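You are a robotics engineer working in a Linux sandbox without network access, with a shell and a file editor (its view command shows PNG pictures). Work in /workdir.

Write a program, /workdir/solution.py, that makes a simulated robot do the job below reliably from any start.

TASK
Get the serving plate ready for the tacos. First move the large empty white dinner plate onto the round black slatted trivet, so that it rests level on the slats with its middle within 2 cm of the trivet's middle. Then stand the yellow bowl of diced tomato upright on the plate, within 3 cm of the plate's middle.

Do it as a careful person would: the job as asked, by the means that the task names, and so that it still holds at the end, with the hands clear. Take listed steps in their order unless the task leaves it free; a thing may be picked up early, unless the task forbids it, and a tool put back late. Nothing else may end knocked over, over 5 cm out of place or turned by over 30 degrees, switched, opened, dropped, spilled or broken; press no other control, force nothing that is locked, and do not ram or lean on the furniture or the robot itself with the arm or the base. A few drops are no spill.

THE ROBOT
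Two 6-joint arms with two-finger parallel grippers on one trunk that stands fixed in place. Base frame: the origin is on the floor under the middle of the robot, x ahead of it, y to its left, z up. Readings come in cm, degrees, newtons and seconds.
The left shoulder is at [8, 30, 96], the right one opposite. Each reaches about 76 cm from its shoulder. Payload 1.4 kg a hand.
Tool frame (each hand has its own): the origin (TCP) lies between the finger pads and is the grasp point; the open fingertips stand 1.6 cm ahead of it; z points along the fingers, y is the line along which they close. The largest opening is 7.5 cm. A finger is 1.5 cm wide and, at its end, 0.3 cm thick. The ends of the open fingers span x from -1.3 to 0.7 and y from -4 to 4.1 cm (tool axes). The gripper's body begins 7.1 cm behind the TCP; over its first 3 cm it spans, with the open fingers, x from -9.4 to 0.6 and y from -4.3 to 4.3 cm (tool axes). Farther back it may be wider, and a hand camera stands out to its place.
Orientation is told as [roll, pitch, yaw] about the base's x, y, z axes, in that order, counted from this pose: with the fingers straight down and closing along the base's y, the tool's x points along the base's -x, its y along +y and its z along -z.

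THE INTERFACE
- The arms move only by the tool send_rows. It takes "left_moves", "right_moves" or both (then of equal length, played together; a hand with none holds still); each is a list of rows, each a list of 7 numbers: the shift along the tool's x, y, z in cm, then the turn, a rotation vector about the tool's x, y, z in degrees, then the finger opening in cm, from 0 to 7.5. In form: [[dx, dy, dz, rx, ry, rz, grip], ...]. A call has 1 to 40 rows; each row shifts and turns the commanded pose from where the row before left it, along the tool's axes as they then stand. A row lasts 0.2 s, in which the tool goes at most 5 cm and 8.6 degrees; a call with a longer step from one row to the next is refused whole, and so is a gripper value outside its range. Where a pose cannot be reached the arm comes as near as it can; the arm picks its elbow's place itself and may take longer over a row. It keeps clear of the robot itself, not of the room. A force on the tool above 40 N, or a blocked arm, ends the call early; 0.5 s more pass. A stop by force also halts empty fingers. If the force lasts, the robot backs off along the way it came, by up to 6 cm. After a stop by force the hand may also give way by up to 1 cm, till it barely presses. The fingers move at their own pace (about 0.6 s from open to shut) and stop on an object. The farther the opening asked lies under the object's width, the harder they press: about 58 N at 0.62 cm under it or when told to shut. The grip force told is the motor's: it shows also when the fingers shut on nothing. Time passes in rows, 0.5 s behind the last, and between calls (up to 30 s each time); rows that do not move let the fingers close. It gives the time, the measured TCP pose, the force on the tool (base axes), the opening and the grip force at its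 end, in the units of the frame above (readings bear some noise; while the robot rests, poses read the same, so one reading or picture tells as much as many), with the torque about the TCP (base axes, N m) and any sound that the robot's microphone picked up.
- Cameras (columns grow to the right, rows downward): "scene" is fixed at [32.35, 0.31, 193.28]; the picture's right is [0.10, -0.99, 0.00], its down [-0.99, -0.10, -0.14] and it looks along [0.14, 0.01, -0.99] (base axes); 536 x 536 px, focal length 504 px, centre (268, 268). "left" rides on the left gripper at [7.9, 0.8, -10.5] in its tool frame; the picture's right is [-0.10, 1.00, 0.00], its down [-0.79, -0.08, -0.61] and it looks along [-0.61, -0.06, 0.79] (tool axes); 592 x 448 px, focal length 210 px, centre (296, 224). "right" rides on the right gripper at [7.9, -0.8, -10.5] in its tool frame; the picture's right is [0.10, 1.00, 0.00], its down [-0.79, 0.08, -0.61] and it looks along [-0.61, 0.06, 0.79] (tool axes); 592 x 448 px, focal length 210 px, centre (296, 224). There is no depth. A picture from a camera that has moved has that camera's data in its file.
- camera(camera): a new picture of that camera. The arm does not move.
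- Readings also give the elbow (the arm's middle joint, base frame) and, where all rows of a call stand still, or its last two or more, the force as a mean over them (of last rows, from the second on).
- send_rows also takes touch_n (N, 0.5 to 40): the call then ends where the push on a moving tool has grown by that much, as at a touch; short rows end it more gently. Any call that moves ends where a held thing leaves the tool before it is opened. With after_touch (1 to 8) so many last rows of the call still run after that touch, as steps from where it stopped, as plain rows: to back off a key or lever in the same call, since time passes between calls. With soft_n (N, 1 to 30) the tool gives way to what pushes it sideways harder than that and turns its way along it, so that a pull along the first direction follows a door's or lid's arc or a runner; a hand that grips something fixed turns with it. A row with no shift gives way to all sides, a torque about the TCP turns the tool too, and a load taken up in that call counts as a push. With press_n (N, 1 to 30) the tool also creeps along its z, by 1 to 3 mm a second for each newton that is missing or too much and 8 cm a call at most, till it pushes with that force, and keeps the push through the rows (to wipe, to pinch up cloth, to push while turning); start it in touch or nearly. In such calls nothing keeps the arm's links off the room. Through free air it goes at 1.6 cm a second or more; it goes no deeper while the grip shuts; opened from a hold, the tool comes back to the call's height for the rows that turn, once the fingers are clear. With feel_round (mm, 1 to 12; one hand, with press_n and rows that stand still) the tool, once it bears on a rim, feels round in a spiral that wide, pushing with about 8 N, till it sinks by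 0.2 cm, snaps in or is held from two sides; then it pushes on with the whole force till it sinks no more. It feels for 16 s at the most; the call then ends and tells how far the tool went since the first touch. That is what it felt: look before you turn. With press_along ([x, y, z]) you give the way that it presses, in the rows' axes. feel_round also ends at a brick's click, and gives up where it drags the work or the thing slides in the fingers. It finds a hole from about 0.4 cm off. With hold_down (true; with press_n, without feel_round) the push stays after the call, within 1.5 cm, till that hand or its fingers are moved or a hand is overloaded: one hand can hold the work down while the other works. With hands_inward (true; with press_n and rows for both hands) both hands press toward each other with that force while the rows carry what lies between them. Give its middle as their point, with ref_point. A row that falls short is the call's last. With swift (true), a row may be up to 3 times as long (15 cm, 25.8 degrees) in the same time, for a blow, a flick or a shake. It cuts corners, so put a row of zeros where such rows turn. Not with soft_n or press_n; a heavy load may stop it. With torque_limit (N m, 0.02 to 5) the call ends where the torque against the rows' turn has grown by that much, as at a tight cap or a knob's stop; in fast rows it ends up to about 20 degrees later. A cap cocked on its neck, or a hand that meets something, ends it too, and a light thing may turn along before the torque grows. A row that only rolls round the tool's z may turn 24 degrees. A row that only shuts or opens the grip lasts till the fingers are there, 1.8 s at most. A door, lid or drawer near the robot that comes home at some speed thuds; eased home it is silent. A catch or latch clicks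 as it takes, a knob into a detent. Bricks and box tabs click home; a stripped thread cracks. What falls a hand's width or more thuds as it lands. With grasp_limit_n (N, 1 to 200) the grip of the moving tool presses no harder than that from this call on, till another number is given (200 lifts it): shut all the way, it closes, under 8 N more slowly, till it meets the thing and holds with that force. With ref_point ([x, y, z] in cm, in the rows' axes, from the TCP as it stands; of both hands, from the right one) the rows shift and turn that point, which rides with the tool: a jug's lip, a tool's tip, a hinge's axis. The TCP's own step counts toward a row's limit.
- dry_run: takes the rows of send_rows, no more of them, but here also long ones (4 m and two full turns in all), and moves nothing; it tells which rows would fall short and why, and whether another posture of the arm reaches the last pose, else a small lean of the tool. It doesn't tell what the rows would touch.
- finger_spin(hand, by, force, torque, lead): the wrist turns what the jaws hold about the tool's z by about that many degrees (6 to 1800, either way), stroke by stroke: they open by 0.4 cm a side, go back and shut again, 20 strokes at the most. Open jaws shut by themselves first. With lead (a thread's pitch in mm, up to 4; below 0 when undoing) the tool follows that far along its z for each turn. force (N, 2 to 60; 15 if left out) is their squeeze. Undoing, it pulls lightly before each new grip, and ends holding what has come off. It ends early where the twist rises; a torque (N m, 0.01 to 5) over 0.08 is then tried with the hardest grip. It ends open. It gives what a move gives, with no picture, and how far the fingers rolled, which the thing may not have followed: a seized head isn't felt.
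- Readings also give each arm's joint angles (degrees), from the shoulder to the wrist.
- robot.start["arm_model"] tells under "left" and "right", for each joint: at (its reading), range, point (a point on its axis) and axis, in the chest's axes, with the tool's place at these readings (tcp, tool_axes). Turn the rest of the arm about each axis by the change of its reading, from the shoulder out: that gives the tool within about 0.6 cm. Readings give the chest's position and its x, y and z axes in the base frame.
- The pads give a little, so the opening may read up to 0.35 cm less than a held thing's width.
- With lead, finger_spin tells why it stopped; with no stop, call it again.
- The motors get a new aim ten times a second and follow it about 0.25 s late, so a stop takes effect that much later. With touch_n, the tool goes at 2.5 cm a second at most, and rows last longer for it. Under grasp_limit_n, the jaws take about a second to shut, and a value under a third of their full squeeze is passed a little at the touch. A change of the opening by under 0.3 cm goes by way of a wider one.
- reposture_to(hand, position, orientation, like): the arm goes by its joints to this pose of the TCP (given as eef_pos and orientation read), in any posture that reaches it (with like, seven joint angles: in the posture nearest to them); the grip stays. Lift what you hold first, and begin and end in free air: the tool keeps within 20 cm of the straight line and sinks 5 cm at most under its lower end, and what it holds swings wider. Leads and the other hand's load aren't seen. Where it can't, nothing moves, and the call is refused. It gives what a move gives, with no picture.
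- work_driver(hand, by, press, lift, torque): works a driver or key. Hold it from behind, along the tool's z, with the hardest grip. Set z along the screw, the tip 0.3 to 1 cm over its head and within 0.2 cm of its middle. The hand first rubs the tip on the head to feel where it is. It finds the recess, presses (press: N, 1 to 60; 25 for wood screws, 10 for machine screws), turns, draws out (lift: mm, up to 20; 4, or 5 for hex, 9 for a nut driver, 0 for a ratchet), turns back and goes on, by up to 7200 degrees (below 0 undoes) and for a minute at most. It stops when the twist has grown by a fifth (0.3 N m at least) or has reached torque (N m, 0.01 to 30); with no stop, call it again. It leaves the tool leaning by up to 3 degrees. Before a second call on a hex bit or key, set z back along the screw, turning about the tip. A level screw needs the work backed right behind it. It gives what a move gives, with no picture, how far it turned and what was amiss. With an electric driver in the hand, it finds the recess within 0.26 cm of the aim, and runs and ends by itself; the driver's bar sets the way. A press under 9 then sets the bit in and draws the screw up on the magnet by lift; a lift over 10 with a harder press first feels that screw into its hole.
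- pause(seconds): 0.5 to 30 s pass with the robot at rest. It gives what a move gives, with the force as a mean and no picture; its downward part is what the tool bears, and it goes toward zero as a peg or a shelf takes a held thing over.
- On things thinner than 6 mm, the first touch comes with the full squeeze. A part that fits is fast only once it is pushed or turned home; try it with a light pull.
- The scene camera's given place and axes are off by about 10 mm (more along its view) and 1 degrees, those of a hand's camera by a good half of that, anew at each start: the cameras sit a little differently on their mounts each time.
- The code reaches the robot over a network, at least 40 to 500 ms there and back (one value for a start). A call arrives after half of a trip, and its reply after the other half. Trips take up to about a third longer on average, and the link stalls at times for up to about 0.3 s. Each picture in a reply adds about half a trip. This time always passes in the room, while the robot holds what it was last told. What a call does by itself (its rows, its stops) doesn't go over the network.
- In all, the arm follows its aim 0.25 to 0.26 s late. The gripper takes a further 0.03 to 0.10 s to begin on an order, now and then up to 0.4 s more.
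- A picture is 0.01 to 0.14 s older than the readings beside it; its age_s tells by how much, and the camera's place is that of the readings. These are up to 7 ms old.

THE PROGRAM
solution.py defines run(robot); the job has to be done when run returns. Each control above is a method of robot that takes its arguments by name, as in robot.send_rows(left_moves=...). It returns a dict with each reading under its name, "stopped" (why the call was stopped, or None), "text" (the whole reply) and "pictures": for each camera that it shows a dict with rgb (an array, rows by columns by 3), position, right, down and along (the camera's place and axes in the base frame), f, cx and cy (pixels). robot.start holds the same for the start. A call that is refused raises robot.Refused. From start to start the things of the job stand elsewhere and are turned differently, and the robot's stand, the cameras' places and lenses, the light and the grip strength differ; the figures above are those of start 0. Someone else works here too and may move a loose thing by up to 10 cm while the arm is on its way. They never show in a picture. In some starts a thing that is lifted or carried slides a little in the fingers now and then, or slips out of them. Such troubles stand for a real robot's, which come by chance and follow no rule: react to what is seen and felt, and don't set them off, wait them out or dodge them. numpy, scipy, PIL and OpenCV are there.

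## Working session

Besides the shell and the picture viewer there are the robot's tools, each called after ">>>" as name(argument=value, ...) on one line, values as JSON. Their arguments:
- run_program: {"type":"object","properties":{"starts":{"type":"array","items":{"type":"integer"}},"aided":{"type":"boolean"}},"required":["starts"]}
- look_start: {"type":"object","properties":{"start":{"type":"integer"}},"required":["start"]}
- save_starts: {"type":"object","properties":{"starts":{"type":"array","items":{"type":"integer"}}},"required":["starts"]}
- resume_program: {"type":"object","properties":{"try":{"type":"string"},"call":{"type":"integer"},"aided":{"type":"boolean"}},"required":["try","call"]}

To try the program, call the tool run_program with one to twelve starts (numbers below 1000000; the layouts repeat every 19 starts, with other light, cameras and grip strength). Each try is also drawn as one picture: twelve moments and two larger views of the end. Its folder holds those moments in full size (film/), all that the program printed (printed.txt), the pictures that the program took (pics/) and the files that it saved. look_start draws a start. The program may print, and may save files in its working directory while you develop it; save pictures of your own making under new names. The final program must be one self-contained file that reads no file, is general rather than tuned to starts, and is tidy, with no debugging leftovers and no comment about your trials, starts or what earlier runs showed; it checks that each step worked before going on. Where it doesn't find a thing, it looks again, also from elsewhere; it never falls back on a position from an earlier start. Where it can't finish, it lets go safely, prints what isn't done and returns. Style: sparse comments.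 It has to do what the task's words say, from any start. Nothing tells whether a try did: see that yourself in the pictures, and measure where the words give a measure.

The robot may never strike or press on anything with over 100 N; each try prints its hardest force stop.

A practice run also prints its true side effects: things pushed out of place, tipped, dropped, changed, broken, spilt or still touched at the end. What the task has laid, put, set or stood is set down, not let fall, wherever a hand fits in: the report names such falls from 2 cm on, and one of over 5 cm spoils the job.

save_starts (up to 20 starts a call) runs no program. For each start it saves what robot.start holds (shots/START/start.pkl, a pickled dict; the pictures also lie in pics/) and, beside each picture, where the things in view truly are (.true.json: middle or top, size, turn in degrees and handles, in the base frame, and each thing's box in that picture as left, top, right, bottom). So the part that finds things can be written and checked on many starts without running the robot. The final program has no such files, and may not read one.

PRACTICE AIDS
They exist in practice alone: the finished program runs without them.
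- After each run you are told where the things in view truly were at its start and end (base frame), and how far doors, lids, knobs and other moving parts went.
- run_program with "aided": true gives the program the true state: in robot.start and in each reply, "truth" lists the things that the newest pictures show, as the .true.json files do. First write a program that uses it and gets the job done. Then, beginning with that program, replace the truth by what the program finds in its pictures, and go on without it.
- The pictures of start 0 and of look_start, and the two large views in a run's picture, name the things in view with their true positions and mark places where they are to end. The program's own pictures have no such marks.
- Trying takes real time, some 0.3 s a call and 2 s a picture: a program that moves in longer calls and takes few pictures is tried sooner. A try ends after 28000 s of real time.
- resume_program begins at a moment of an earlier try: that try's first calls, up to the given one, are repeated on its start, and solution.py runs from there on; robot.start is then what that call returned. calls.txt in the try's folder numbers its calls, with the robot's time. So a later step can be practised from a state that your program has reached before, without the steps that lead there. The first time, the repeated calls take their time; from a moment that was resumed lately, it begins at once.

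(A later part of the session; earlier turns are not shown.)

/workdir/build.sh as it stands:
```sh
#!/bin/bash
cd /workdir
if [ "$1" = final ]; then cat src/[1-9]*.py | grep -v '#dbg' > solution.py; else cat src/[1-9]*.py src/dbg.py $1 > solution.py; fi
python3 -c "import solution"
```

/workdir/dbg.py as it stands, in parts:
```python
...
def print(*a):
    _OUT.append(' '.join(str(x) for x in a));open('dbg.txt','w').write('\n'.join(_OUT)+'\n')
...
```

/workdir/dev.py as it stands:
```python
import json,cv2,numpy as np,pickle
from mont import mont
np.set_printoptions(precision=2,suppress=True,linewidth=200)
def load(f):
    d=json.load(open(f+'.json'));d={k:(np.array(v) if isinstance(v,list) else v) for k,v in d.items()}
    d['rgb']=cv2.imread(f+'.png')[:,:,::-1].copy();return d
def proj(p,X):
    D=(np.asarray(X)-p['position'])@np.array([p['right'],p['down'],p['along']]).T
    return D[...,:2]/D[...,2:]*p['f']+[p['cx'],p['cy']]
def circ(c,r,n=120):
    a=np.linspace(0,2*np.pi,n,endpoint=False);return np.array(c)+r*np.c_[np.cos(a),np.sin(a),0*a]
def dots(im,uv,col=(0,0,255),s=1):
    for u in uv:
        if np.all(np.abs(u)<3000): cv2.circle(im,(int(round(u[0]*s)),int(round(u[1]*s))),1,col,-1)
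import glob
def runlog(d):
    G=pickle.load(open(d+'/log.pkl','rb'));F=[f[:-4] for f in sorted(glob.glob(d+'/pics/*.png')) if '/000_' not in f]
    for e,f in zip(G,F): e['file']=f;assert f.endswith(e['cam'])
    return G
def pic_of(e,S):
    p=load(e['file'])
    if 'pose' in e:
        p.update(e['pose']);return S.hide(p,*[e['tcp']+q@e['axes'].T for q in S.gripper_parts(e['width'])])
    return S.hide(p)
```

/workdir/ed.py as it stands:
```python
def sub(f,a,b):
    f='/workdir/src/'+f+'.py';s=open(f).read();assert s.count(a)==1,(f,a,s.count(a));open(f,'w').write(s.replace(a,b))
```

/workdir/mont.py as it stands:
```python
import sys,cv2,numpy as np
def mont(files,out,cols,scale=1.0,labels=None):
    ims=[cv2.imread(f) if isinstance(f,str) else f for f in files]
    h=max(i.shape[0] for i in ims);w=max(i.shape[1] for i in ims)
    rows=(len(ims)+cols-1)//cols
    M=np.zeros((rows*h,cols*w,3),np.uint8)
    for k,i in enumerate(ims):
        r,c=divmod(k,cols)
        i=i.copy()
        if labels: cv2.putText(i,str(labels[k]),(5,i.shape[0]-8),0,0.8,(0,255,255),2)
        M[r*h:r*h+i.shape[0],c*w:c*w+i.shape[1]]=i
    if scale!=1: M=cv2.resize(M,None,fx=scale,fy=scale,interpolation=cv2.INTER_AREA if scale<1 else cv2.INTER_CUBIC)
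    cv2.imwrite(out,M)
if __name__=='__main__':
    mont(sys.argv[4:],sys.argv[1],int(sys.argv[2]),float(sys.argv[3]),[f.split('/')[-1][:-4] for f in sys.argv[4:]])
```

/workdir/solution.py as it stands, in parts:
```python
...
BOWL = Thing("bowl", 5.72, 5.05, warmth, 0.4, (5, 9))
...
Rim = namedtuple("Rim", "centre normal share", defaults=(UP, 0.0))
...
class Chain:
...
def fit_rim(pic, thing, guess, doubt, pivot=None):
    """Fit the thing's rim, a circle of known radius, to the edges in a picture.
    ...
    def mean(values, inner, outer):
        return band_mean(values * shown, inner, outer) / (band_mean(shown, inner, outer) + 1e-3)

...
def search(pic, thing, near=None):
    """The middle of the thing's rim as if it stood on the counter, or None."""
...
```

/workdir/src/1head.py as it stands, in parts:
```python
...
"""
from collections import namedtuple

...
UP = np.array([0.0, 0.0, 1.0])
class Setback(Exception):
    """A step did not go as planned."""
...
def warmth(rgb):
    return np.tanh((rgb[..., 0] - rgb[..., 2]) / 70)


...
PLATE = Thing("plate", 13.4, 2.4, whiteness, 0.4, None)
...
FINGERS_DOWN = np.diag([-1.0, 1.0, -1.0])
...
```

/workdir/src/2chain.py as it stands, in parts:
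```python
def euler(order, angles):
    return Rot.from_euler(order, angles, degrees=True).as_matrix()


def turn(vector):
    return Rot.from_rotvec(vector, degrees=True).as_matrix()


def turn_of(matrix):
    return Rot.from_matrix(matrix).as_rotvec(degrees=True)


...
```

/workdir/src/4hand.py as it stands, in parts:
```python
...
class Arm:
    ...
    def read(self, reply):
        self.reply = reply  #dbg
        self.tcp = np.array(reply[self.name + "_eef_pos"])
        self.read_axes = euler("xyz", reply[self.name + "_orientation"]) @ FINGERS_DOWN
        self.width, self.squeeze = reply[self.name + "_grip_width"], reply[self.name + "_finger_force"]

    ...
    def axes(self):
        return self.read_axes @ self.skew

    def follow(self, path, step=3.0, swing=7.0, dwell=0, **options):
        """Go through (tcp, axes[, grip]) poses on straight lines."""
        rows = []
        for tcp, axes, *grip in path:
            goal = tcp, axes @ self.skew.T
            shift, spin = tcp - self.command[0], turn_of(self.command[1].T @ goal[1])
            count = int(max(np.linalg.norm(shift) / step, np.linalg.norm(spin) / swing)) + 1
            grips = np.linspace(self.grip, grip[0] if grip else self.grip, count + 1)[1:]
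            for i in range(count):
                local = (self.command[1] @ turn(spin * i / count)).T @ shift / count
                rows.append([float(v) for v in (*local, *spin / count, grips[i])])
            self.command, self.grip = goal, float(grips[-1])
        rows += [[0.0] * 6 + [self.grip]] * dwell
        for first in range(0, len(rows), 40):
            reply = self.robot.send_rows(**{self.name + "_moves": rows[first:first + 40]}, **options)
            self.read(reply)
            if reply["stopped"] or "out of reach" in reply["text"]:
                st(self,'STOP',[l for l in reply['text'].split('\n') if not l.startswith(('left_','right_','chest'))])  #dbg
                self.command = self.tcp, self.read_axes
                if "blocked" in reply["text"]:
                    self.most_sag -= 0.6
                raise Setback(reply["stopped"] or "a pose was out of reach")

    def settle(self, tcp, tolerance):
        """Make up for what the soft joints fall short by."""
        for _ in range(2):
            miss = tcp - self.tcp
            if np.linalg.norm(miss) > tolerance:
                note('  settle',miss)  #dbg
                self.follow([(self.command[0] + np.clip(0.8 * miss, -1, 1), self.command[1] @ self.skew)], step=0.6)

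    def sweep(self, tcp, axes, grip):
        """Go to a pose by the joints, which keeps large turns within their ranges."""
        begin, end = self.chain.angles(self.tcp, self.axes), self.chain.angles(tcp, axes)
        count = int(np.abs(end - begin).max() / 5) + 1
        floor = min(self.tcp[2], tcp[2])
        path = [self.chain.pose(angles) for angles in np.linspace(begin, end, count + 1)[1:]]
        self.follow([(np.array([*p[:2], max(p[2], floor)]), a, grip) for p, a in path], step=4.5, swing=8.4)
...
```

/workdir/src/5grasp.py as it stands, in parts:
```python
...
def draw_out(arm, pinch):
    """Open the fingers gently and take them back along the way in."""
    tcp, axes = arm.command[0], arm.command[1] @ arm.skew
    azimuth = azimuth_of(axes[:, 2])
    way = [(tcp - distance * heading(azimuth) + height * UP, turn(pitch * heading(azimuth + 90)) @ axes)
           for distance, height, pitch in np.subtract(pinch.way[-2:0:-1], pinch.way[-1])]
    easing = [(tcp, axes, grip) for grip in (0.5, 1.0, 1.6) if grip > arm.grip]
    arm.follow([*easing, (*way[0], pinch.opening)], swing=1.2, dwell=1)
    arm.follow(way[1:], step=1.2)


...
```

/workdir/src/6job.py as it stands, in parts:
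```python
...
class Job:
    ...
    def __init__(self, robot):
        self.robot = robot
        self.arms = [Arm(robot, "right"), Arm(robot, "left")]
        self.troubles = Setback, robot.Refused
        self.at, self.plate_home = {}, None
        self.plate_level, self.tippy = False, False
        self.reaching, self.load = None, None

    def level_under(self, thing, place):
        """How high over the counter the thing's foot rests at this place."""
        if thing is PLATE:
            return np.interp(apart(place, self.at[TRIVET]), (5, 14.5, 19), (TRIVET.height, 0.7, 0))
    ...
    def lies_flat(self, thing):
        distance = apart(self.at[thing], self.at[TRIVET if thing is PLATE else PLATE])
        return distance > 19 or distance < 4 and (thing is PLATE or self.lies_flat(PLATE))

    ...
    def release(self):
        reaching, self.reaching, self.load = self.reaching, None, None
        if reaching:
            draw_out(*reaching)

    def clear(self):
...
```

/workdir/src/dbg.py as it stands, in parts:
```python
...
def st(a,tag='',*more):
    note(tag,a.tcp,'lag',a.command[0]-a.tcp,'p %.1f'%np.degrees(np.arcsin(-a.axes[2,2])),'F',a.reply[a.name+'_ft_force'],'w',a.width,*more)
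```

View /workdir/a.png

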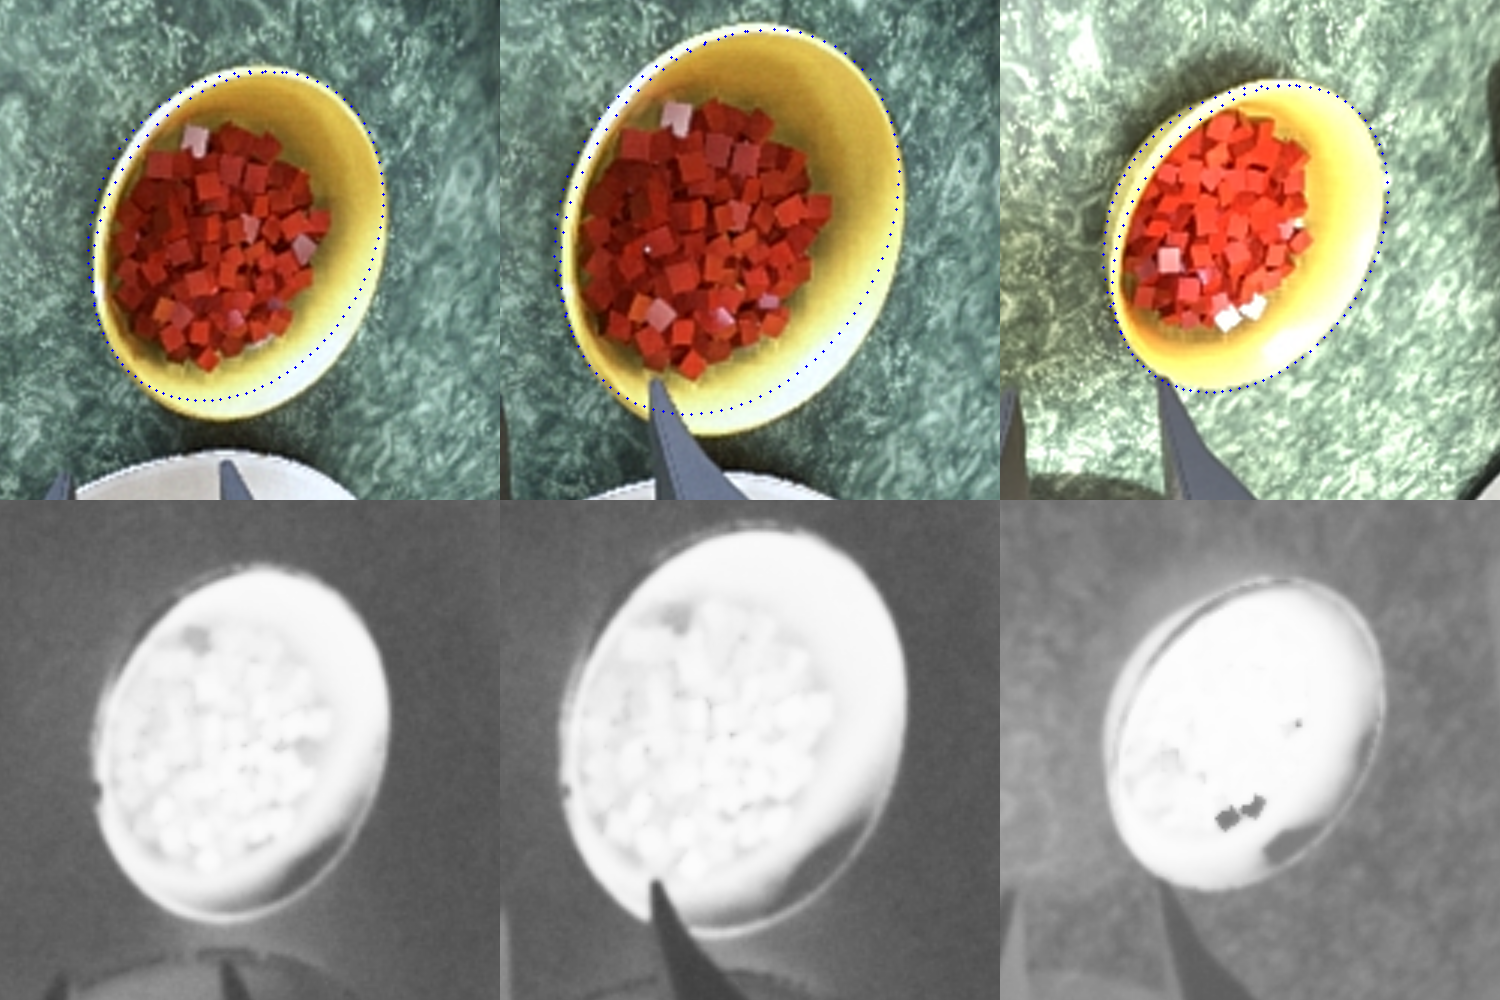

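```bash
cd /workdir; nproc; cat > v3.py <<'E'
import os;os.environ['OMP_NUM_THREADS']='1';os.environ['OPENBLAS_NUM_THREADS']='1'
from dev import *
import solution as S,re,sys
from multiprocessing import Pool
cv2.setNumThreads(1)
w=lambda c:np.tanh((c[...,0]-c[...,2])/70)
F={'w':w,
'w+R':lambda c:w(c)+c[...,0]/200,
'w+R2':lambda c:w(c)+(c[...,0]/255)**2*0.8,
'max':lambda c:np.maximum(w(c),(c[...,0]-170)/160),
'lin':lambda c:np.tanh((c[...,0]-0.75*c[...,2]-25)/70),
'lin6':lambda c:np.tanh((c[...,0]-0.6*c[...,2]-45)/70),
}
items=[]
for d in sorted(glob.glob('runs/01[34]_*')+glob.glob('runs/02[02]_*')):
    G=runlog(d)
    for l in open(d+'/dbg.txt'):
        m=re.search(r' p(\d+) (view\d|inspect)',l)
        if m and "'B'" in l: items.append((d,m[2],G[int(m[1])-1]))
def f(it):
    d,k,e=it;p=pic_of(e,S);T=e['truth']['tomato bowl'];c=np.array(T['centre'])+2.52*S.UP;o=[]
    for n,ft in F.items():
        r=S.fit_rim(p,S.BOWL._replace(feature=ft),S.Rim(c),(4,1,4) if k=='view0' else (1.5,1,4),e['tcp'])
        o.append([r.share,*(r.centre-c),*np.degrees(r.normal[:2])])
    return o
R=np.array(Pool(os.cpu_count()).map(f,items));pickle.dump((items,R),open('v3.pkl','wb'))
best=R[np.arange(len(R)),R[:,:,0].argmax(1)]
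for kind in('view','insp'):
  s=np.array([i[1][:4]==kind for i in items]);print(kind,s.sum())
  for j,n in enumerate(F):
    dc=np.linalg.norm(R[s,j,1:4]-best[s,1:4],axis=1);dt=np.linalg.norm(R[s,j,4:]-best[s,4:],axis=1)
    print('%5s'%n,'share',np.percentile(R[s,j,0],[0,5,50]),'dc',np.percentile(dc,[50,95,100]),'dt',np.percentile(dt,[50,95,100]),'bias',(R[s,j,1:]-R[s,0,1:]).mean(0))
E
time python3 v3.py
```

```text
2
view 196
    w share [0.6  0.71 0.79] dc [0.11 0.27 0.9 ] dt [ 0.41  2.47 12.88] bias [0. 0. 0. 0. 0.]
  w+R share [0.52 0.75 0.82] dc [0.01 0.16 0.33] dt [0.07 0.72 2.34] bias [ 0.05 -0.03 -0.09  0.09  0.02]
 w+R2 share [0.53 0.74 0.83] dc [0.01 0.18 0.34] dt [0.08 0.9  2.41] bias [ 0.06 -0.04 -0.09  0.15 -0.02]
  max share [0.6  0.72 0.79] dc [0.1  0.24 0.32] dt [0.4  1.22 3.76] bias [-0.    0.01  0.   -0.04  0.19]
  lin share [0.53 0.73 0.79] dc [0.05 0.16 0.26] dt [0.27 0.86 2.68] bias [ 0.02 -0.01 -0.04 -0.05  0.1 ]
 lin6 share [0.53 0.73 0.8 ] dc [0.04 0.14 0.34] dt [0.25 0.88 4.68] bias [ 0.03 -0.02 -0.06 -0.06  0.07]
insp 246
    w share [0.49 0.58 0.64] dc [0.03 0.41 3.54] dt [0.3  2.75 6.54] bias [0. 0. 0. 0. 0.]
  w+R share [0.54 0.61 0.68] dc [0.01 0.22 4.55] dt [0.05 2.25 8.71] bias [-0.01  0.   -0.    0.02 -0.03]
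 w+R2 share [0.56 0.62 0.68] dc [0.01 0.2  4.22] dt [0.08 2.18 9.9 ] bias [-0.01  0.02  0.    0.05 -0.02]
  max share [0.49 0.58 0.64] dc [0.06 0.27 4.28] dt [0.47 3.26 6.83] bias [ 0.01 -0.04 -0.03 -0.16  0.01]
  lin share [0.48 0.58 0.63] dc [0.04 0.25 4.86] dt [0.32 2.65 8.23] bias [-0.   -0.02 -0.01 -0.13  0.08]
 lin6 share [0.44 0.52 0.62] dc [0.04 0.92 5.92] dt [ 0.37  5.15 12.37] bias [ 0.05 -0.1  -0.03  0.19 -0.03]
real	5m37.751s
user	10m17.548s
sys	0m21.740s
```

```bash
cd /workdir; python3 - <<'E'
from dev import *
items,R=pickle.load(open('v3.pkl','rb'))
best=R[np.arange(len(R)),R[:,:,0].argmax(1)]
for i,it in enumerate(items):
    j=1
    if (it[1][0]=='v' and R[i,j,0]<.7) or np.linalg.norm(R[i,j,1:4]-best[i,1:4])>.45 or np.linalg.norm(R[i,j,4:]-best[i,4:])>4 or ('start29' in it[0] or 'start31' in it[0]) and it[1] in('view0','view1'):
        print(it[2]['file'][5:],it[1],R[i,j],R[i,0],it[2]['truth']['tomato bowl']['tilt'])
E
```

```text
013_start4/pics/085_right view3 [ 0.52  0.2  -1.11 -0.75 -0.17 -7.54] [ 0.68  0.1  -1.22 -0.66 -0.5  -6.97] 6
013_start6/pics/066_left inspect [ 0.61  1.39 -3.58 -0.27 -2.1   0.98] [ 0.59 -0.08  0.42  0.5  -9.13  7.93] 12
013_start6/pics/068_left inspect [ 0.54  0.94 -3.6  -0.23 -5.09  0.53] [ 0.61 -0.12  0.4   0.53 -9.56  8.  ] 12
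022_start29/pics/111_left view0 [ 0.96  0.2  -0.69 -0.5   1.    3.04] [ 0.68  0.32 -0.77 -1.34 -0.87 -9.56] 0
022_start29/pics/113_left view1 [ 0.81  0.26 -0.29 -0.68  0.58  2.93] [ 0.6   0.46 -0.41 -1.54 -1.34 -8.21] 0
022_start31/pics/047_left view0 [ 0.79 -0.11 -0.03  0.31 -0.56  0.35] [ 0.73 -0.17 -0.14  0.63  0.78 -3.43] 0
022_start31/pics/050_left view1 [ 0.88 -0.01 -0.09  0.28  0.04  0.14] [ 0.74  0.03 -0.29  0.49  2.04 -3.13] 0
022_start34/pics/103_left inspect [ 0.64 -0.21  0.25  1.03 -0.91  2.8 ] [ 0.72  0.13  0.03  0.43 -4.37  0.92] 2
```

```bash
cd /workdir; grep -n ' 4[3-9]\.' runs/022_start29/calls.txt; cat > t1.py <<'E'
def run(robot):
    def show(r):
        print(r['clock'],r['right_eef_pos'],r['right_orientation'],r['right_joint angles'],r['right_grip_width'],[l for l in r['text'].split('\n') if 'reach' in l])
    show(robot.pause(seconds=0.5))
    print(robot.dry_run(right_moves=[[0]*7])['text'])
    show(robot.send_rows(right_moves=[[0]*6+[0.5],[0]*6+[1]]))
    print(robot.dry_run(right_moves=[[0]*7])['text'])
    show(robot.send_rows(right_moves=[[0]*6+[1],[0]*6+[1.6]]))
    show(robot.send_rows(right_moves=[[0]*6+[3]]))
    print(robot.start.keys())
E
./build.sh t1.py
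```

```text
28:28 43.2 s send_rows
29:29 43.5 s camera
30:30 47.1 s send_rows
31:31 47.4 s camera
32:32 49.5 s send_rows
```

>>> resume_program(try="022_start29", call=31)

```text
start 29: the program ran to its end; ended at 55 s after 6 calls; force stops 0; side effects: none; picture: runs/023_start29/film.png
truly, at the start (base frame, cm): dinner plate middle [48.0, -21.4, 91.2], turned -9.0 degrees; trivet middle [51.2, 8.7, 90.8], turned -24.0 degrees; tomato bowl middle [57.0, 28.8, 92.6], turned -14.0 degrees; packet drawer middle [54.6, -33.9, 74.2], slid to 0.0 (shut 0.0, open 34.0); utensil drawer middle [54.6, 50.6, 74.2], slid to 0.0 (shut 0.0, open 34.0); linen drawer middle [54.6, 8.4, 74.2], slid to 0.0 (shut 0.0, open 34.0); small bowl middle [67.0, 54.5, 92.0], turned -90.0 degrees
truly, at the end (base frame, cm): dinner plate middle [51.0, 8.9, 92.8], turned 16.0 degrees; trivet middle [51.2, 8.7, 90.8], turned -24.0 degrees; tomato bowl middle [57.0, 28.8, 92.6], turned -14.0 degrees; linen drawer middle [54.6, 8.4, 74.2], slid to 0.0 (shut 0.0, open 34.0); lid release button middle [78.5, 13.0, 102.8], slid to -0.0 (shut 0.0, open 0.4); cook button middle [81.0, -2.1, 96.3], slid to -0.0 (shut 0.0, open 0.2); utensil drawer middle [54.6, 50.6, 74.2], slid to 0.0 (shut 0.0, open 34.0)
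truly, parts that move: packet drawer slides from 0 (shut) to 340 (open) mm: 0 at the start, 0 to 0 on the way, 0 at the end; utensil drawer slides from 0 (shut) to 340 (open) mm: 0 at the start, 0 to 0 on the way, 0 at the end; linen drawer slides from 0 (shut) to 340 (open) mm: 0 at the start, 0 to 0 on the way, 0 at the end; cook button slides from 0 (shut) to 2 (open) mm: -0 at the start, -0 to -0 on the way, -0 at the end; lid release button slides from 0 (shut) to 4 (open) mm: -0 at the start, -0 to -0 on the way, -0 at the end
48.8 [39.09, 6.44, 96.19] [-77.5, -2.5, 106.4] [65.6, 27.1, 0.0, 119.7, -38.3, 137.1, -73.6] 0.35 []
every row is in reach
51.0 [38.96, 6.36, 95.83] [-76.6, -1.6, 106.4] [65.7, 27.1, 0.0, 119.7, -37.0, 137.1, -73.6] 0.49 ["right hand out of reach, approached as far as the arm can: row 1 (row 1: the arm can't take that pose from this posture; short by 0.0 cm and 3.0 degrees)"]
every row is in reach
52.9 [38.99, 6.38, 95.89] [-77.0, -2.1, 106.5] [65.6, 27.1, 0.0, 120.0, -37.9, 137.0, -73.6] 1.59 []
54.5 [39.0, 6.38, 95.91] [-77.1, -2.1, 106.5] [65.6, 27.1, 0.0, 120.0, -38.0, 137.0, -73.6] 2.99 []
dict_keys(['stopped', 'text', 'clock', 'left_eef_pos', 'left_orientation', 'left_ft_force', 'left_wrist_torque', 'left_grip_width', 'left_finger_force', 'left_joint angles', 'left_elbow', 'right_eef_pos', 'right_orientation', 'right_ft_force', 'right_wrist_torque', 'right_grip_width', 'right_finger_force', 'right_joint angles', 'right_elbow', 'chest position', 'chest axes', 'taken', 'pictures', 'arm_model'])
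```

```bash
cd /workdir; python3 - <<'E'
from dev import *
G=runlog('runs/022_start29')
for i in (11,13,14): print({k:v for k,v in G[i]['read'].items() if k.startswith('right_') and ('joint' in k or 'orient' in k)})
print(G[14]['read'].keys())
s=pickle.load(open('shots/29/start.pkl','rb'));print(s['arm_model']['right']['range'])
E
```

```text
{'right_orientation': [-84.6, -1.6, 106.3], 'right_joint angles': [66.1, 29.7, 0.0, 123.7, -55.1, 139.3, -82.0]}
{'right_orientation': [-84.2, -1.1, 106.5], 'right_joint angles': [66.0, 30.9, 0.0, 123.2, -55.2, 139.1, -82.1]}
{'right_orientation': [-77.5, -2.5, 106.4], 'right_joint angles': [65.6, 27.0, 0.0, 119.7, -38.3, 137.1, -73.7]}
dict_keys(['stopped', 'text', 'clock', 'left_eef_pos', 'left_orientation', 'left_ft_force', 'left_wrist_torque', 'left_grip_width', 'left_finger_force', 'left_joint angles', 'left_elbow', 'right_eef_pos', 'right_orientation', 'right_ft_force', 'right_wrist_torque', 'right_grip_width', 'right_finger_force', 'right_joint angles', 'right_elbow', "right joints allow a turn about the tool's z of", 'chest position', 'chest axes'])
[[-148.0, 173.0], [-88.0, 118.0], [0.0, 0.0], [2.0, 175.0], [-88.0, 88.0], [2.0, 178.0], [-118.0, 118.0]]
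```

```bash
cd /workdir; cat > t1.py <<'E'
def run(robot):
    def show(r):
        print(r['clock'],r['right_eef_pos'],r['right_orientation'],r['right_joint angles'],r['right_grip_width'],r['stopped'],r.get('taken'),[l for l in r['text'].split('\n') if 'reach' in l]);return r
    r=show(robot.pause(seconds=0.5))
    R=euler("xyz",r["right_orientation"])@FINGERS_DOWN
    d=R.T@UP
    show(robot.send_rows(right_moves=[[*map(float,d),0,0,0,0]]*8))
    show(robot.send_rows(right_moves=[[0,0,0,*map(float,-3*d),0]]*20))
    show(robot.send_rows(right_moves=[[0]*7]*3))
    show(robot.send_rows(right_moves=[[0,0,-.1,0,0,0,0]]*3))
E
./build.sh t1.py
```

```text
(no output)
```

>>> resume_program(try="022_start29", call=29)

```text
start 29: the program ran to its end; ended at 55 s after 5 calls; force stops 0; side effects: dinner plate is still touched; picture: runs/024_start29/film.png
truly, at the start (base frame, cm): dinner plate middle [48.0, -21.4, 91.2], turned -9.0 degrees; trivet middle [51.2, 8.7, 90.8], turned -24.0 degrees; tomato bowl middle [57.0, 28.8, 92.6], turned -14.0 degrees; packet drawer middle [54.6, -33.9, 74.2], slid to 0.0 (shut 0.0, open 34.0); utensil drawer middle [54.6, 50.6, 74.2], slid to 0.0 (shut 0.0, open 34.0); linen drawer middle [54.6, 8.4, 74.2], slid to 0.0 (shut 0.0, open 34.0); small bowl middle [67.0, 54.5, 92.0], turned -90.0 degrees
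truly, at the end (base frame, cm): dinner plate middle [49.4, 0.3, 101.5], turned -23.0 degrees; trivet middle [51.2, 8.7, 90.8], turned -24.0 degrees; tomato bowl middle [57.0, 28.8, 92.6], turned -14.0 degrees; linen drawer middle [54.6, 8.4, 74.2], slid to 0.0 (shut 0.0, open 34.0); lid release button middle [78.5, 13.0, 102.8], slid to -0.0 (shut 0.0, open 0.4); cook button middle [81.0, -2.1, 96.3], slid to -0.0 (shut 0.0, open 0.2); utensil drawer middle [54.6, 50.6, 74.2], slid to 0.0 (shut 0.0, open 34.0)
truly, parts that move: packet drawer slides from 0 (shut) to 340 (open) mm: 0 at the start, 0 to 0 on the way, 0 at the end; utensil drawer slides from 0 (shut) to 340 (open) mm: 0 at the start, 0 to 0 on the way, 0 at the end; linen drawer slides from 0 (shut) to 340 (open) mm: 0 at the start, 0 to 0 on the way, 0 at the end; cook button slides from 0 (shut) to 2 (open) mm: -0 at the start, -0 to -0 on the way, -0 at the end; lid release button slides from 0 (shut) to 4 (open) mm: -0 at the start, -0 to -0 on the way, -0 at the end
44.9 [38.92, 6.1, 96.35] [-84.2, -1.1, 106.5] [66.0, 30.9, 0.0, 123.2, -55.2, 139.1, -82.1] 0.35 None None []
47.3 [38.53, 5.38, 103.0] [-83.8, -0.7, 106.7] [66.1, 18.7, 0.0, 121.3, -40.6, 138.9, -82.1] 0.35 None None []
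51.9 [38.62, 5.59, 104.26] [-76.4, -8.3, 66.3] [67.0, 57.6, 0.0, 32.5, 84.5, 166.5, 2.9] 0.35 None None ['right hand out of reach, approached as far as the arm can: row 18 (row 18: joint 4, 5 at its end (1 is at the shoulder); short by 0.1 cm and 3.0 degrees)']
53.2 [38.66, 5.76, 104.82] [-76.4, -10.2, 66.3] [67.0, 57.5, 0.0, 31.0, 84.4, 166.5, 3.2] 0.35 None None []
54.6 [38.56, 5.63, 104.84] [-76.3, -11.0, 65.7] [67.0, 58.5, 0.0, 28.8, 86.9, 166.5, 5.5] 0.35 None None []
```

```bash
cd /workdir; cat > e.py <<'E'
from ed import sub
sub('1head','''    return np.tanh((rgb[..., 0] - rgb[..., 2]) / 70)''','''    return np.tanh((rgb[..., 0] - rgb[..., 2]) / 70) + rgb[..., 0] / 200''')
sub('1head','from collections','import re\nfrom collections')
s=open('src/4hand.py').read()
a=s.index('    def follow(');b=s.index('    def settle(')
s=s[:a]+'''    def follow(self, path, step=3.0, swing=7.0, dwell=0, **options):
        """Go through (tcp, axes[, grip]) poses on straight lines."""
        moves = []
        for tcp, axes, *grip in path:
            begin, frame = self.command
            shift, spin = tcp - begin, turn_of(frame.T @ axes @ self.skew.T)
            count = int(max(np.linalg.norm(shift) / step, np.linalg.norm(spin) / swing)) + 1
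            grips = np.linspace(self.grip, grip[0] if grip else self.grip, count + 1)
            for i in range(1, count + 1):
                row = [float(v) for v in (*self.command[1].T @ shift / count, *spin / count, grips[i])]
                self.command, self.grip = (begin + shift * i / count, frame @ turn(spin * i / count)), row[6]
                moves.append((row, self.command))
        self.send(moves + [([0.0] * 6 + [self.grip], self.command)] * dwell, options)

    def send(self, moves, options):
        """Play the rows, going on past one that falls only slightly short."""
        lost = 0
        while moves:
            reply = self.robot.send_rows(**{self.name + "_moves": [row for row, _ in moves[:40]]}, **options)
            self.read(reply)
            if reply["stopped"] or "out of reach" in reply["text"]: st(self,'STOP',[l for l in reply['text'].split('\\n') if not l.startswith(('left_','right_','chest','clock'))])  #dbg
            if reply["stopped"]:
                self.command = self.tcp, self.read_axes
                if "blocked" in reply["text"]:
                    self.most_sag -= 0.6
                raise Setback(reply["stopped"])
            short = re.search(r"row (\\d+):.*short by ([\\d.]+) cm and ([\\d.]+) degrees", reply["text"])
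            done = int(short[1]) if short else 40
            if short:
                lost += float(short[2]) + float(short[3]) / 6
            if lost > 1.2:
                self.command = moves[done - 1][1]
                raise Setback("a pose was out of reach")
            moves = moves[done:]

'''+s[b:]
open('src/4hand.py','w').write(s)
sub('5grasp','if grip > arm.grip]','if grip > arm.width - 0.3]')
sub('6job','''        reaching, self.reaching, self.load = self.reaching, None, None
        if reaching:
            draw_out(*reaching)
''','''        self.load = None
        if self.reaching:
            draw_out(*self.reaching)
        self.reaching = None
''')
sub('6job','distance > 19 or distance < 4 and (thing is PLATE or self.lies_flat(PLATE))','distance > 19 or (distance < 5.5 if thing is PLATE else distance < 4 and self.lies_flat(PLATE))')
E
python3 e.py; ./build.sh; grep -h -o 'hand out of reach.\{0,200\}' -r runs/*/dbg.txt runs/*/printed.txt | sed 's/[0-9.]\+/N/g' | cut -c1-190 | sort | uniq -c; cat u4.py
```

```text
      4 hand out of reach, approached as far as the arm can: row N (row N: joint N at its end (N is at the shoulder); short by N cm and N degrees)', "left joints allow a turn about the tool's z of: 
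      1 hand out of reach, approached as far as the arm can: row N (row N: joint N, N at its end (N is at the shoulder); short by N cm and N degrees)']
      1 hand out of reach, approached as far as the arm can: row N (row N: the arm can't take that pose from this posture; short by N cm and N degrees)", "right joints allow a turn about the tool's 
      1 hand out of reach, approached as far as the arm can: row N (row N: the arm can't take that pose from this posture; short by N cm and N degrees)"]
from dev import *
import solution as S
from solution import *
N=[];S.note=lambda *a:N.append(a[-1])
V=[]
for s in range(59):
    p=hide(load(f'shots/{s}/pics/000_scene'));T={x['name']:np.array(x['centre'][:2]) for x in json.load(open(f'shots/{s}/pics/000_scene.true.json'))['things']}
    N.clear();A={t:search(p,t) for t in (PLATE,TRIVET,BOWL)}
    o=' '.join('%.1f'%apart(c,T[NAMES[t.name]]) if c is not None else 'NONE' for t,c in A.items())+' '.join(N).replace('score','|').replace('vis 1.00','').replace('   share','')
    N.clear();q=hide(p,*[body_of(t,Rim(c)) for t,c in A.items()]);B=[search(q,t) for t in A]
    print(s,o,'  false:',[b for b in B if b is not None],' '.join(N).replace('score','|').replace('vis','').replace('   share','sh'))
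    if s in (0,2,9,15,17,22,34,36):
        im=p['rgb'][:,:,::-1].copy()
        for t,col in((BOWL,(0,255,255)),(PLATE,(255,0,0))):
            for c in bare_spots(p,t,A[t]): cv2.circle(im,tuple(project(p,above(c,0)).astype(int).tolist()),3,col,-1)
        V.append(im)
mont(V,'a.png',4,.7)
```

```bash
cd /workdir; python3 u4.py > u4.txt; grep -c NONE u4.txt; grep -v 'false: \[\]' u4.txt | head; awk -F'|' '{print $4}' u4.txt | awk '{print $1,$2}' | sort | sed -n '1,3p;30p;59p';  awk -F'|' '{print $4}' u4.txt | awk '{print $2}' | sort | head -3; awk -F'|' '{print $7}' u4.txt | sort | tail -3
```

```text
0
0.68 0.81
0.70 0.76
0.71 0.88
0.83 1.00
0.86 1.00
0.76
0.81
0.85
 0.37  0.75 sh 0.28
 0.37  1.00 sh 0.29
 0.43  1.00 sh 0.37
```

>>> run_program(starts=[29,33,36,37,38,39,40,41,42,43,53,54], aided=true)

```text
start 29: the program ran to its end; ended at 101 s after 65 calls; force stops 0; side effects: none; picture: runs/025_start29/film.png
truly, at the start (base frame, cm): dinner plate middle [48.0, -21.4, 91.2], turned -9.0 degrees; trivet middle [51.2, 8.7, 90.8], turned -24.0 degrees; tomato bowl middle [57.0, 28.8, 92.6], turned -14.0 degrees; packet drawer middle [54.6, -33.9, 74.2], slid to 0.0 (shut 0.0, open 34.0); utensil drawer middle [54.6, 50.6, 74.2], slid to 0.0 (shut 0.0, open 34.0); linen drawer middle [54.6, 8.4, 74.2], slid to 0.0 (shut 0.0, open 34.0); small bowl middle [67.0, 54.5, 92.0], turned -90.0 degrees
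truly, at the end (base frame, cm): dinner plate middle [51.0, 9.0, 92.8], turned 11.0 degrees; trivet middle [51.2, 8.7, 90.8], turned -24.0 degrees; tomato bowl middle [51.2, 8.6, 94.7], turned -45.0 degrees; packet drawer middle [54.6, -33.9, 74.2], slid to 0.0 (shut 0.0, open 34.0); black air fryer plug middle [64.0, -53.8, 106.2], turned -180.0 degrees; utensil drawer middle [54.6, 50.6, 74.2], slid to 0.0 (shut 0.0, open 34.0)
truly, parts that move: packet drawer slides from 0 (shut) to 340 (open) mm: 0 at the start, 0 to 0 on the way, 0 at the end; utensil drawer slides from 0 (shut) to 340 (open) mm: 0 at the start, 0 to 0 on the way, 0 at the end; linen drawer slides from 0 (shut) to 340 (open) mm: 0 at the start, 0 to 0 on the way, 0 at the end; cook button slides from 0 (shut) to 2 (open) mm: -0 at the start, -0 to -0 on the way, -0 at the end; lid release button slides from 0 (shut) to 4 (open) mm: -0 at the start, -0 to -0 on the way, -0 at the end
Done: the plate is on the trivet and the bowl stands on the plate.

start 33: the program ran to its end; ended at 124 s after 71 calls; force stops 0; side effects: none; picture: runs/025_start33/film.png
truly, at the start (base frame, cm): dinner plate middle [47.8, -28.7, 91.2], turned 171.0 degrees; trivet middle [49.1, 3.7, 90.8], turned 39.0 degrees; tomato bowl middle [52.7, 34.2, 92.6], turned -144.0 degrees; black air fryer plug middle [64.0, -48.8, 106.2], turned -180.0 degrees; cooking spoon middle [75.5, -21.5, 91.5], turned 68.0 degrees; packet drawer middle [54.6, -28.9, 74.2], slid to 0.0 (shut 0.0, open 34.0); linen drawer middle [54.6, 13.4, 74.2], slid to 0.0 (shut 0.0, open 34.0); utensil drawer middle [54.6, 55.6, 74.2], slid to 0.0 (shut 0.0, open 34.0)
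truly, at the end (base frame, cm): dinner plate middle [49.2, 4.0, 92.8], turned -154.0 degrees; tomato bowl middle [48.9, 3.9, 94.7], turned 172.0 degrees; black air fryer plug middle [64.0, -48.8, 106.2], turned -180.0 degrees; packet drawer middle [54.6, -28.9, 74.2], slid to 0.0 (shut 0.0, open 34.0); linen drawer middle [54.6, 13.4, 74.2], slid to 0.0 (shut 0.0, open 34.0)
truly, parts that move: packet drawer slides from 0 (shut) to 340 (open) mm: 0 at the start, 0 to 0 on the way, 0 at the end; linen drawer slides from 0 (shut) to 340 (open) mm: 0 at the start, 0 to 0 on the way, 0 at the end; utensil drawer slides from 0 (shut) to 340 (open) mm: 0 at the start, 0 to 0 on the way, 0 at the end; cook button slides from 0 (shut) to 2 (open) mm: -0 at the start, -0 to -0 on the way, -0 at the end; lid release button slides from 0 (shut) to 4 (open) mm: -0 at the start, -0 to -0 on the way, -0 at the end; warm button slides from 0 (shut) to 2 (open) mm: -0 at the start, -0 to -0 on the way, -0 at the end
Done: the plate is on the trivet and the bowl stands on the plate.

start 36: the program ran to its end; ended at 102 s after 71 calls; force stops 0; side effects: none; picture: runs/025_start36/film.png
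truly, at the start (base frame, cm): dinner plate middle [51.4, -15.7, 91.2], turned 174.0 degrees; trivet middle [54.5, 17.0, 90.8], turned 80.0 degrees; tomato bowl middle [51.6, 37.9, 92.6], turned 117.0 degrees; packet drawer middle [59.6, -28.9, 74.2], slid to 0.0 (shut 0.0, open 34.0); linen drawer middle [59.6, 13.4, 74.2], slid to 0.0 (shut 0.0, open 34.0); utensil drawer middle [59.6, 55.6, 74.2], slid to 0.0 (shut 0.0, open 34.0)
truly, at the end (base frame, cm): dinner plate middle [54.4, 17.3, 92.8], turned -154.0 degrees; tomato bowl middle [54.0, 17.0, 94.7], turned 82.0 degrees
truly, parts that move: packet drawer slides from 0 (shut) to 340 (open) mm: 0 at the start, 0 to 0 on the way, 0 at the end; linen drawer slides from 0 (shut) to 340 (open) mm: 0 at the start, 0 to 0 on the way, 0 at the end; utensil drawer slides from 0 (shut) to 340 (open) mm: 0 at the start, 0 to 0 on the way, 0 at the end; cook button slides from 0 (shut) to 2 (open) mm: -0 at the start, -0 to -0 on the way, -0 at the end; lid release button slides from 0 (shut) to 4 (open) mm: -0 at the start, -0 to -0 on the way, -0 at the end
Done: the plate is on the trivet and the bowl stands on the plate.

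start 37: the program ran to its end; ended at 94 s after 65 calls; force stops 0; side effects: none; picture: runs/025_start37/film.png
truly, at the start (base frame, cm): dinner plate middle [52.6, -31.1, 91.2], turned 3.0 degrees; trivet middle [51.2, -1.6, 90.8], turned -59.0 degrees; tomato bowl middle [53.3, 25.7, 92.6], turned 64.0 degrees; packet drawer middle [59.6, -33.9, 74.2], slid to 0.0 (shut 0.0, open 34.0); utensil drawer middle [59.6, 50.6, 74.2], slid to 0.0 (shut 0.0, open 34.0); linen drawer middle [59.6, 8.4, 74.2], slid to 0.0 (shut 0.0, open 34.0)
truly, at the end (base frame, cm): dinner plate middle [51.7, -1.8, 92.8], turned 36.0 degrees; tomato bowl middle [52.9, -2.1, 94.7], turned 28.0 degrees; packet drawer middle [59.6, -33.9, 74.2], slid to 0.0 (shut 0.0, open 34.0)
truly, parts that move: packet drawer slides from 0 (shut) to 340 (open) mm: 0 at the start, 0 to 0 on the way, 0 at the end; utensil drawer slides from 0 (shut) to 340 (open) mm: 0 at the start, 0 to 0 on the way, 0 at the end; linen drawer slides from 0 (shut) to 340 (open) mm: 0 at the start, 0 to 0 on the way, 0 at the end; lid release button slides from 0 (shut) to 4 (open) mm: -0 at the start, -0 to -0 on the way, -0 at the end; cook button slides from 0 (shut) to 2 (open) mm: -0 at the start, -0 to -0 on the way, -0 at the end; warm button slides from 0 (shut) to 2 (open) mm: -0 at the start, -0 to -0 on the way, -0 at the end
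Done: the plate is on the trivet and the bowl stands on the plate.

start 38: the program ran to its end; ended at 118 s after 67 calls; force stops 0; side effects: none; picture: runs/025_start38/film.png
truly, at the start (base frame, cm): dinner plate middle [52.1, -25.7, 91.2], turned 10.0 degrees; trivet middle [49.3, 6.3, 90.8], turned -169.0 degrees; tomato bowl middle [64.2, 26.3, 92.6], turned 43.0 degrees; packet drawer middle [59.6, -33.9, 74.2], slid to 0.0 (shut 0.0, open 34.0); utensil drawer middle [59.6, 50.6, 74.2], slid to 0.0 (shut 0.0, open 34.0); linen drawer middle [59.6, 8.4, 74.2], slid to 0.0 (shut 0.0, open 34.0)
truly, at the end (base frame, cm): dinner plate middle [49.6, 6.5, 92.8], turned 45.0 degrees; trivet middle [49.3, 6.3, 90.8], turned -169.0 degrees; tomato bowl middle [50.7, 6.1, 94.7], turned 9.0 degrees
truly, parts that move: packet drawer slides from 0 (shut) to 340 (open) mm: 0 at the start, 0 to 0 on the way, 0 at the end; utensil drawer slides from 0 (shut) to 340 (open) mm: 0 at the start, 0 to 0 on the way, 0 at the end; linen drawer slides from 0 (shut) to 340 (open) mm: 0 at the start, 0 to 0 on the way, 0 at the end; lid release button slides from 0 (shut) to 4 (open) mm: -0 at the start, -0 to -0 on the way, -0 at the end; cook button slides from 0 (shut) to 2 (open) mm: -0 at the start, -0 to -0 on the way, -0 at the end; warm button slides from 0 (shut) to 2 (open) mm: -0 at the start, -0 to -0 on the way, -0 at the end
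Done: the plate is on the trivet and the bowl stands on the plate.

start 39: the program ran to its end; ended at 100 s after 63 calls; force stops 0; side effects: none; picture: runs/025_start39/film.png
truly, at the start (base frame, cm): dinner plate middle [52.3, -28.8, 91.2], turned 14.0 degrees; trivet middle [49.9, 7.9, 90.8], turned 71.0 degrees; tomato bowl middle [51.3, 30.1, 92.6], turned 29.0 degrees; packet drawer middle [59.6, -28.9, 74.2], slid to 0.0 (shut 0.0, open 34.0); linen drawer middle [59.6, 13.4, 74.2], slid to 0.0 (shut 0.0, open 34.0); utensil drawer middle [59.6, 55.6, 74.2], slid to 0.0 (shut 0.0, open 34.0)
truly, at the end (base frame, cm): dinner plate middle [49.7, 7.8, 92.8], turned 50.0 degrees; trivet middle [49.9, 7.9, 90.8], turned 71.0 degrees; tomato bowl middle [49.2, 7.8, 94.7], turned -6.0 degrees; packet drawer middle [59.6, -28.9, 74.2], slid to 0.0 (shut 0.0, open 34.0); black air fryer plug middle [69.0, -48.8, 106.2], turned -180.0 degrees
truly, parts that move: packet drawer slides from 0 (shut) to 340 (open) mm: 0 at the start, 0 to 0 on the way, 0 at the end; linen drawer slides from 0 (shut) to 340 (open) mm: 0 at the start, 0 to 0 on the way, 0 at the end; utensil drawer slides from 0 (shut) to 340 (open) mm: 0 at the start, 0 to 0 on the way, 0 at the end; lid release button slides from 0 (shut) to 4 (open) mm: -0 at the start, -0 to -0 on the way, -0 at the end
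Done: the plate is on the trivet and the bowl stands on the plate.

start 40: the program ran to its end; ended at 99 s after 63 calls; force stops 0; side effects: none; picture: runs/025_start40/film.png
truly, at the start (base frame, cm): dinner plate middle [52.3, -35.3, 91.2], turned 73.0 degrees; trivet middle [47.5, -2.0, 90.8], turned 124.0 degrees; tomato bowl middle [46.1, 18.7, 92.6], turned 140.0 degrees; packet drawer middle [59.6, -38.9, 74.2], slid to 0.0 (shut 0.0, open 34.0); utensil drawer middle [59.6, 45.6, 74.2], slid to 0.0 (shut 0.0, open 34.0); linen drawer middle [59.6, 3.4, 74.2], slid to 0.0 (shut 0.0, open 34.0)
truly, at the end (base frame, cm): dinner plate middle [48.1, -2.3, 92.8], turned 113.0 degrees; tomato bowl middle [49.0, -2.4, 94.7], turned 112.0 degrees
truly, parts that move: packet drawer slides from 0 (shut) to 340 (open) mm: 0 at the start, 0 to 0 on the way, 0 at the end; utensil drawer slides from 0 (shut) to 340 (open) mm: 0 at the start, 0 to 0 on the way, 0 at the end; linen drawer slides from 0 (shut) to 340 (open) mm: 0 at the start, 0 to 0 on the way, 0 at the end; lid release button slides from 0 (shut) to 4 (open) mm: -0 at the start, -0 to -0 on the way, -0 at the end; cook button slides from 0 (shut) to 2 (open) mm: -0 at the start, -0 to -0 on the way, -0 at the end
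Done: the plate is on the trivet and the bowl stands on the plate.

start 41: the program ran to its end; ended at 115 s after 73 calls; force stops 0; side effects: none; picture: runs/025_start41/film.png
truly, at the start (base frame, cm): dinner plate middle [51.2, -31.9, 91.2], turned 94.0 degrees; trivet middle [55.1, 3.7, 90.8], turned 130.0 degrees; tomato bowl middle [52.8, 30.7, 92.6], turned 137.0 degrees; packet drawer middle [59.6, -33.9, 74.2], slid to 0.0 (shut 0.0, open 34.0); utensil drawer middle [59.6, 50.6, 74.2], slid to 0.0 (shut 0.0, open 34.0); linen drawer middle [59.6, 8.4, 74.2], slid to 0.0 (shut 0.0, open 34.0)
truly, at the end (base frame, cm): dinner plate middle [55.3, 3.7, 92.8], turned 130.0 degrees; tomato bowl middle [55.3, 3.5, 94.7], turned 98.0 degrees
truly, parts that move: packet drawer slides from 0 (shut) to 340 (open) mm: 0 at the start, 0 to 0 on the way, 0 at the end; utensil drawer slides from 0 (shut) to 340 (open) mm: 0 at the start, 0 to 0 on the way, 0 at the end; linen drawer slides from 0 (shut) to 340 (open) mm: 0 at the start, 0 to 0 on the way, 0 at the end; lid release button slides from 0 (shut) to 4 (open) mm: -0 at the start, -0 to -0 on the way, -0 at the end; cook button slides from 0 (shut) to 2 (open) mm: -0 at the start, -0 to -0 on the way, -0 at the end; warm button slides from 0 (shut) to 2 (open) mm: -0 at the start, -0 to -0 on the way, -0 at the end
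Done: the plate is on the trivet and the bowl stands on the plate.

start 42: the program ran to its end; ended at 91 s after 65 calls; force stops 0; side effects: none; picture: runs/025_start42/film.png
truly, at the start (base frame, cm): dinner plate middle [47.0, -34.1, 91.2], turned -84.0 degrees; trivet middle [43.2, -1.5, 90.8], turned 132.0 degrees; tomato bowl middle [50.8, 26.3, 92.6], turned -102.0 degrees; utensil drawer middle [54.6, 45.6, 74.2], slid to 0.0 (shut 0.0, open 34.0); black air fryer plug middle [64.0, -58.8, 106.2], turned -180.0 degrees; small bowl middle [67.0, 49.5, 92.0], turned -90.0 degrees; packet drawer middle [54.6, -38.9, 74.2], slid to 0.0 (shut 0.0, open 34.0)
truly, at the end (base frame, cm): dinner plate middle [43.6, -1.8, 92.8], turned -40.0 degrees; tomato bowl middle [44.9, -1.9, 94.7], turned -146.0 degrees; packet drawer middle [54.6, -38.9, 74.2], slid to 0.0 (shut 0.0, open 34.0); utensil drawer middle [54.6, 45.6, 74.2], slid to 0.0 (shut 0.0, open 34.0); black air fryer plug middle [64.0, -58.8, 106.2], turned -180.0 degrees
truly, parts that move: utensil drawer slides from 0 (shut) to 340 (open) mm: 0 at the start, 0 to 0 on the way, 0 at the end; packet drawer slides from 0 (shut) to 340 (open) mm: 0 at the start, 0 to 0 on the way, 0 at the end; linen drawer slides from 0 (shut) to 340 (open) mm: 0 at the start, 0 to 0 on the way, 0 at the end; lid release button slides from 0 (shut) to 4 (open) mm: -0 at the start, -0 to -0 on the way, -0 at the end; cook button slides from 0 (shut) to 2 (open) mm: -0 at the start, -0 to -0 on the way, -0 at the end
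Done: the plate is on the trivet and the bowl stands on the plate.

start 43: the program ran to its end; ended at 94 s after 63 calls; force stops 0; side effects: something was spilt; picture: runs/025_start43/film.png
truly, at the start (base frame, cm): dinner plate middle [55.2, -27.7, 91.2], turned -2.0 degrees; trivet middle [55.2, 4.5, 90.8], turned 104.0 degrees; tomato bowl middle [55.4, 26.2, 92.6], turned -180.0 degrees; utensil drawer middle [64.6, 50.6, 74.2], slid to 0.0 (shut 0.0, open 34.0); linen drawer middle [64.6, 8.4, 74.2], slid to 0.0 (shut 0.0, open 34.0); packet drawer middle [64.6, -33.9, 74.2], slid to 0.0 (shut 0.0, open 34.0); small bowl middle [77.0, 54.5, 92.0], turned -90.0 degrees
truly, at the end (base frame, cm): dinner plate middle [55.2, 4.4, 92.8], turned 29.0 degrees; tomato bowl middle [54.7, 4.1, 94.7], turned 140.0 degrees
truly, parts that move: utensil drawer slides from 0 (shut) to 340 (open) mm: 0 at the start, 0 to 0 on the way, 0 at the end; linen drawer slides from 0 (shut) to 340 (open) mm: 0 at the start, 0 to 0 on the way, 0 at the end; packet drawer slides from 0 (shut) to 340 (open) mm: 0 at the start, 0 to 0 on the way, 0 at the end; lid release button slides from 0 (shut) to 4 (open) mm: -0 at the start, -0 to -0 on the way, -0 at the end; cook button slides from 0 (shut) to 2 (open) mm: -0 at the start, -0 to -0 on the way, -0 at the end
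Done: the plate is on the trivet and the bowl stands on the plate.

start 53: the program ran to its end; ended at 122 s after 87 calls; force stops 0; side effects: none; picture: runs/025_start53/film.png
truly, at the start (base frame, cm): dinner plate middle [53.6, -16.2, 91.2], turned 5.0 degrees; trivet middle [59.9, 22.1, 90.8], turned 37.0 degrees; tomato bowl middle [56.2, 40.9, 92.6], turned 82.0 degrees; packet drawer middle [59.6, -28.9, 74.2], slid to 0.0 (shut 0.0, open 34.0); linen drawer middle [59.6, 13.4, 74.2], slid to 0.0 (shut 0.0, open 34.0); utensil drawer middle [59.6, 55.6, 74.2], slid to 0.0 (shut 0.0, open 34.0)
truly, at the end (base frame, cm): dinner plate middle [59.4, 22.2, 92.8], turned 36.0 degrees; tomato bowl middle [59.2, 21.9, 94.7], turned 48.0 degrees
truly, parts that move: packet drawer slides from 0 (shut) to 340 (open) mm: 0 at the start, 0 to 0 on the way, 0 at the end; linen drawer slides from 0 (shut) to 340 (open) mm: 0 at the start, 0 to 0 on the way, 0 at the end; utensil drawer slides from 0 (shut) to 340 (open) mm: 0 at the start, 0 to 0 on the way, 0 at the end; lid release button slides from 0 (shut) to 4 (open) mm: -0 at the start, -0 to -0 on the way, -0 at the end; cook button slides from 0 (shut) to 2 (open) mm: -0 at the start, -0 to -0 on the way, -0 at the end
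Done: the plate is on the trivet and the bowl stands on the plate.

start 54: the program ran to its end; ended at 83 s after 63 calls; force stops 0; side effects: none; picture: runs/025_start54/film.png
truly, at the start (base frame, cm): dinner plate middle [49.1, -20.3, 91.2], turned -90.0 degrees; trivet middle [41.0, 6.6, 90.8], turned -89.0 degrees; tomato bowl middle [44.9, 29.5, 92.6], turned -159.0 degrees; packet drawer middle [54.6, -33.9, 74.2], slid to 0.0 (shut 0.0, open 34.0); utensil drawer middle [54.6, 50.6, 74.2], slid to 0.0 (shut 0.0, open 34.0); linen drawer middle [54.6, 8.4, 74.2], slid to 0.0 (shut 0.0, open 34.0); small bowl middle [67.0, 54.5, 92.0], turned -90.0 degrees
truly, at the end (base frame, cm): dinner plate middle [41.5, 6.8, 92.8], turned -59.0 degrees; tomato bowl middle [43.0, 6.7, 94.7], turned 166.0 degrees; packet drawer middle [54.6, -33.9, 74.2], slid to 0.0 (shut 0.0, open 34.0); black air fryer plug middle [64.0, -53.8, 106.2], turned -180.0 degrees
truly, parts that move: packet drawer slides from 0 (shut) to 340 (open) mm: 0 at the start, 0 to 0 on the way, 0 at the end; utensil drawer slides from 0 (shut) to 340 (open) mm: 0 at the start, 0 to 0 on the way, 0 at the end; linen drawer slides from 0 (shut) to 340 (open) mm: 0 at the start, 0 to 0 on the way, 0 at the end; lid release button slides from 0 (shut) to 4 (open) mm: -0 at the start, -0 to -0 on the way, -0 at the end; cook button slides from 0 (shut) to 2 (open) mm: -0 at the start, -0 to -0 on the way, -0 at the end
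Done: the plate is on the trivet and the bowl stands on the plate.
```

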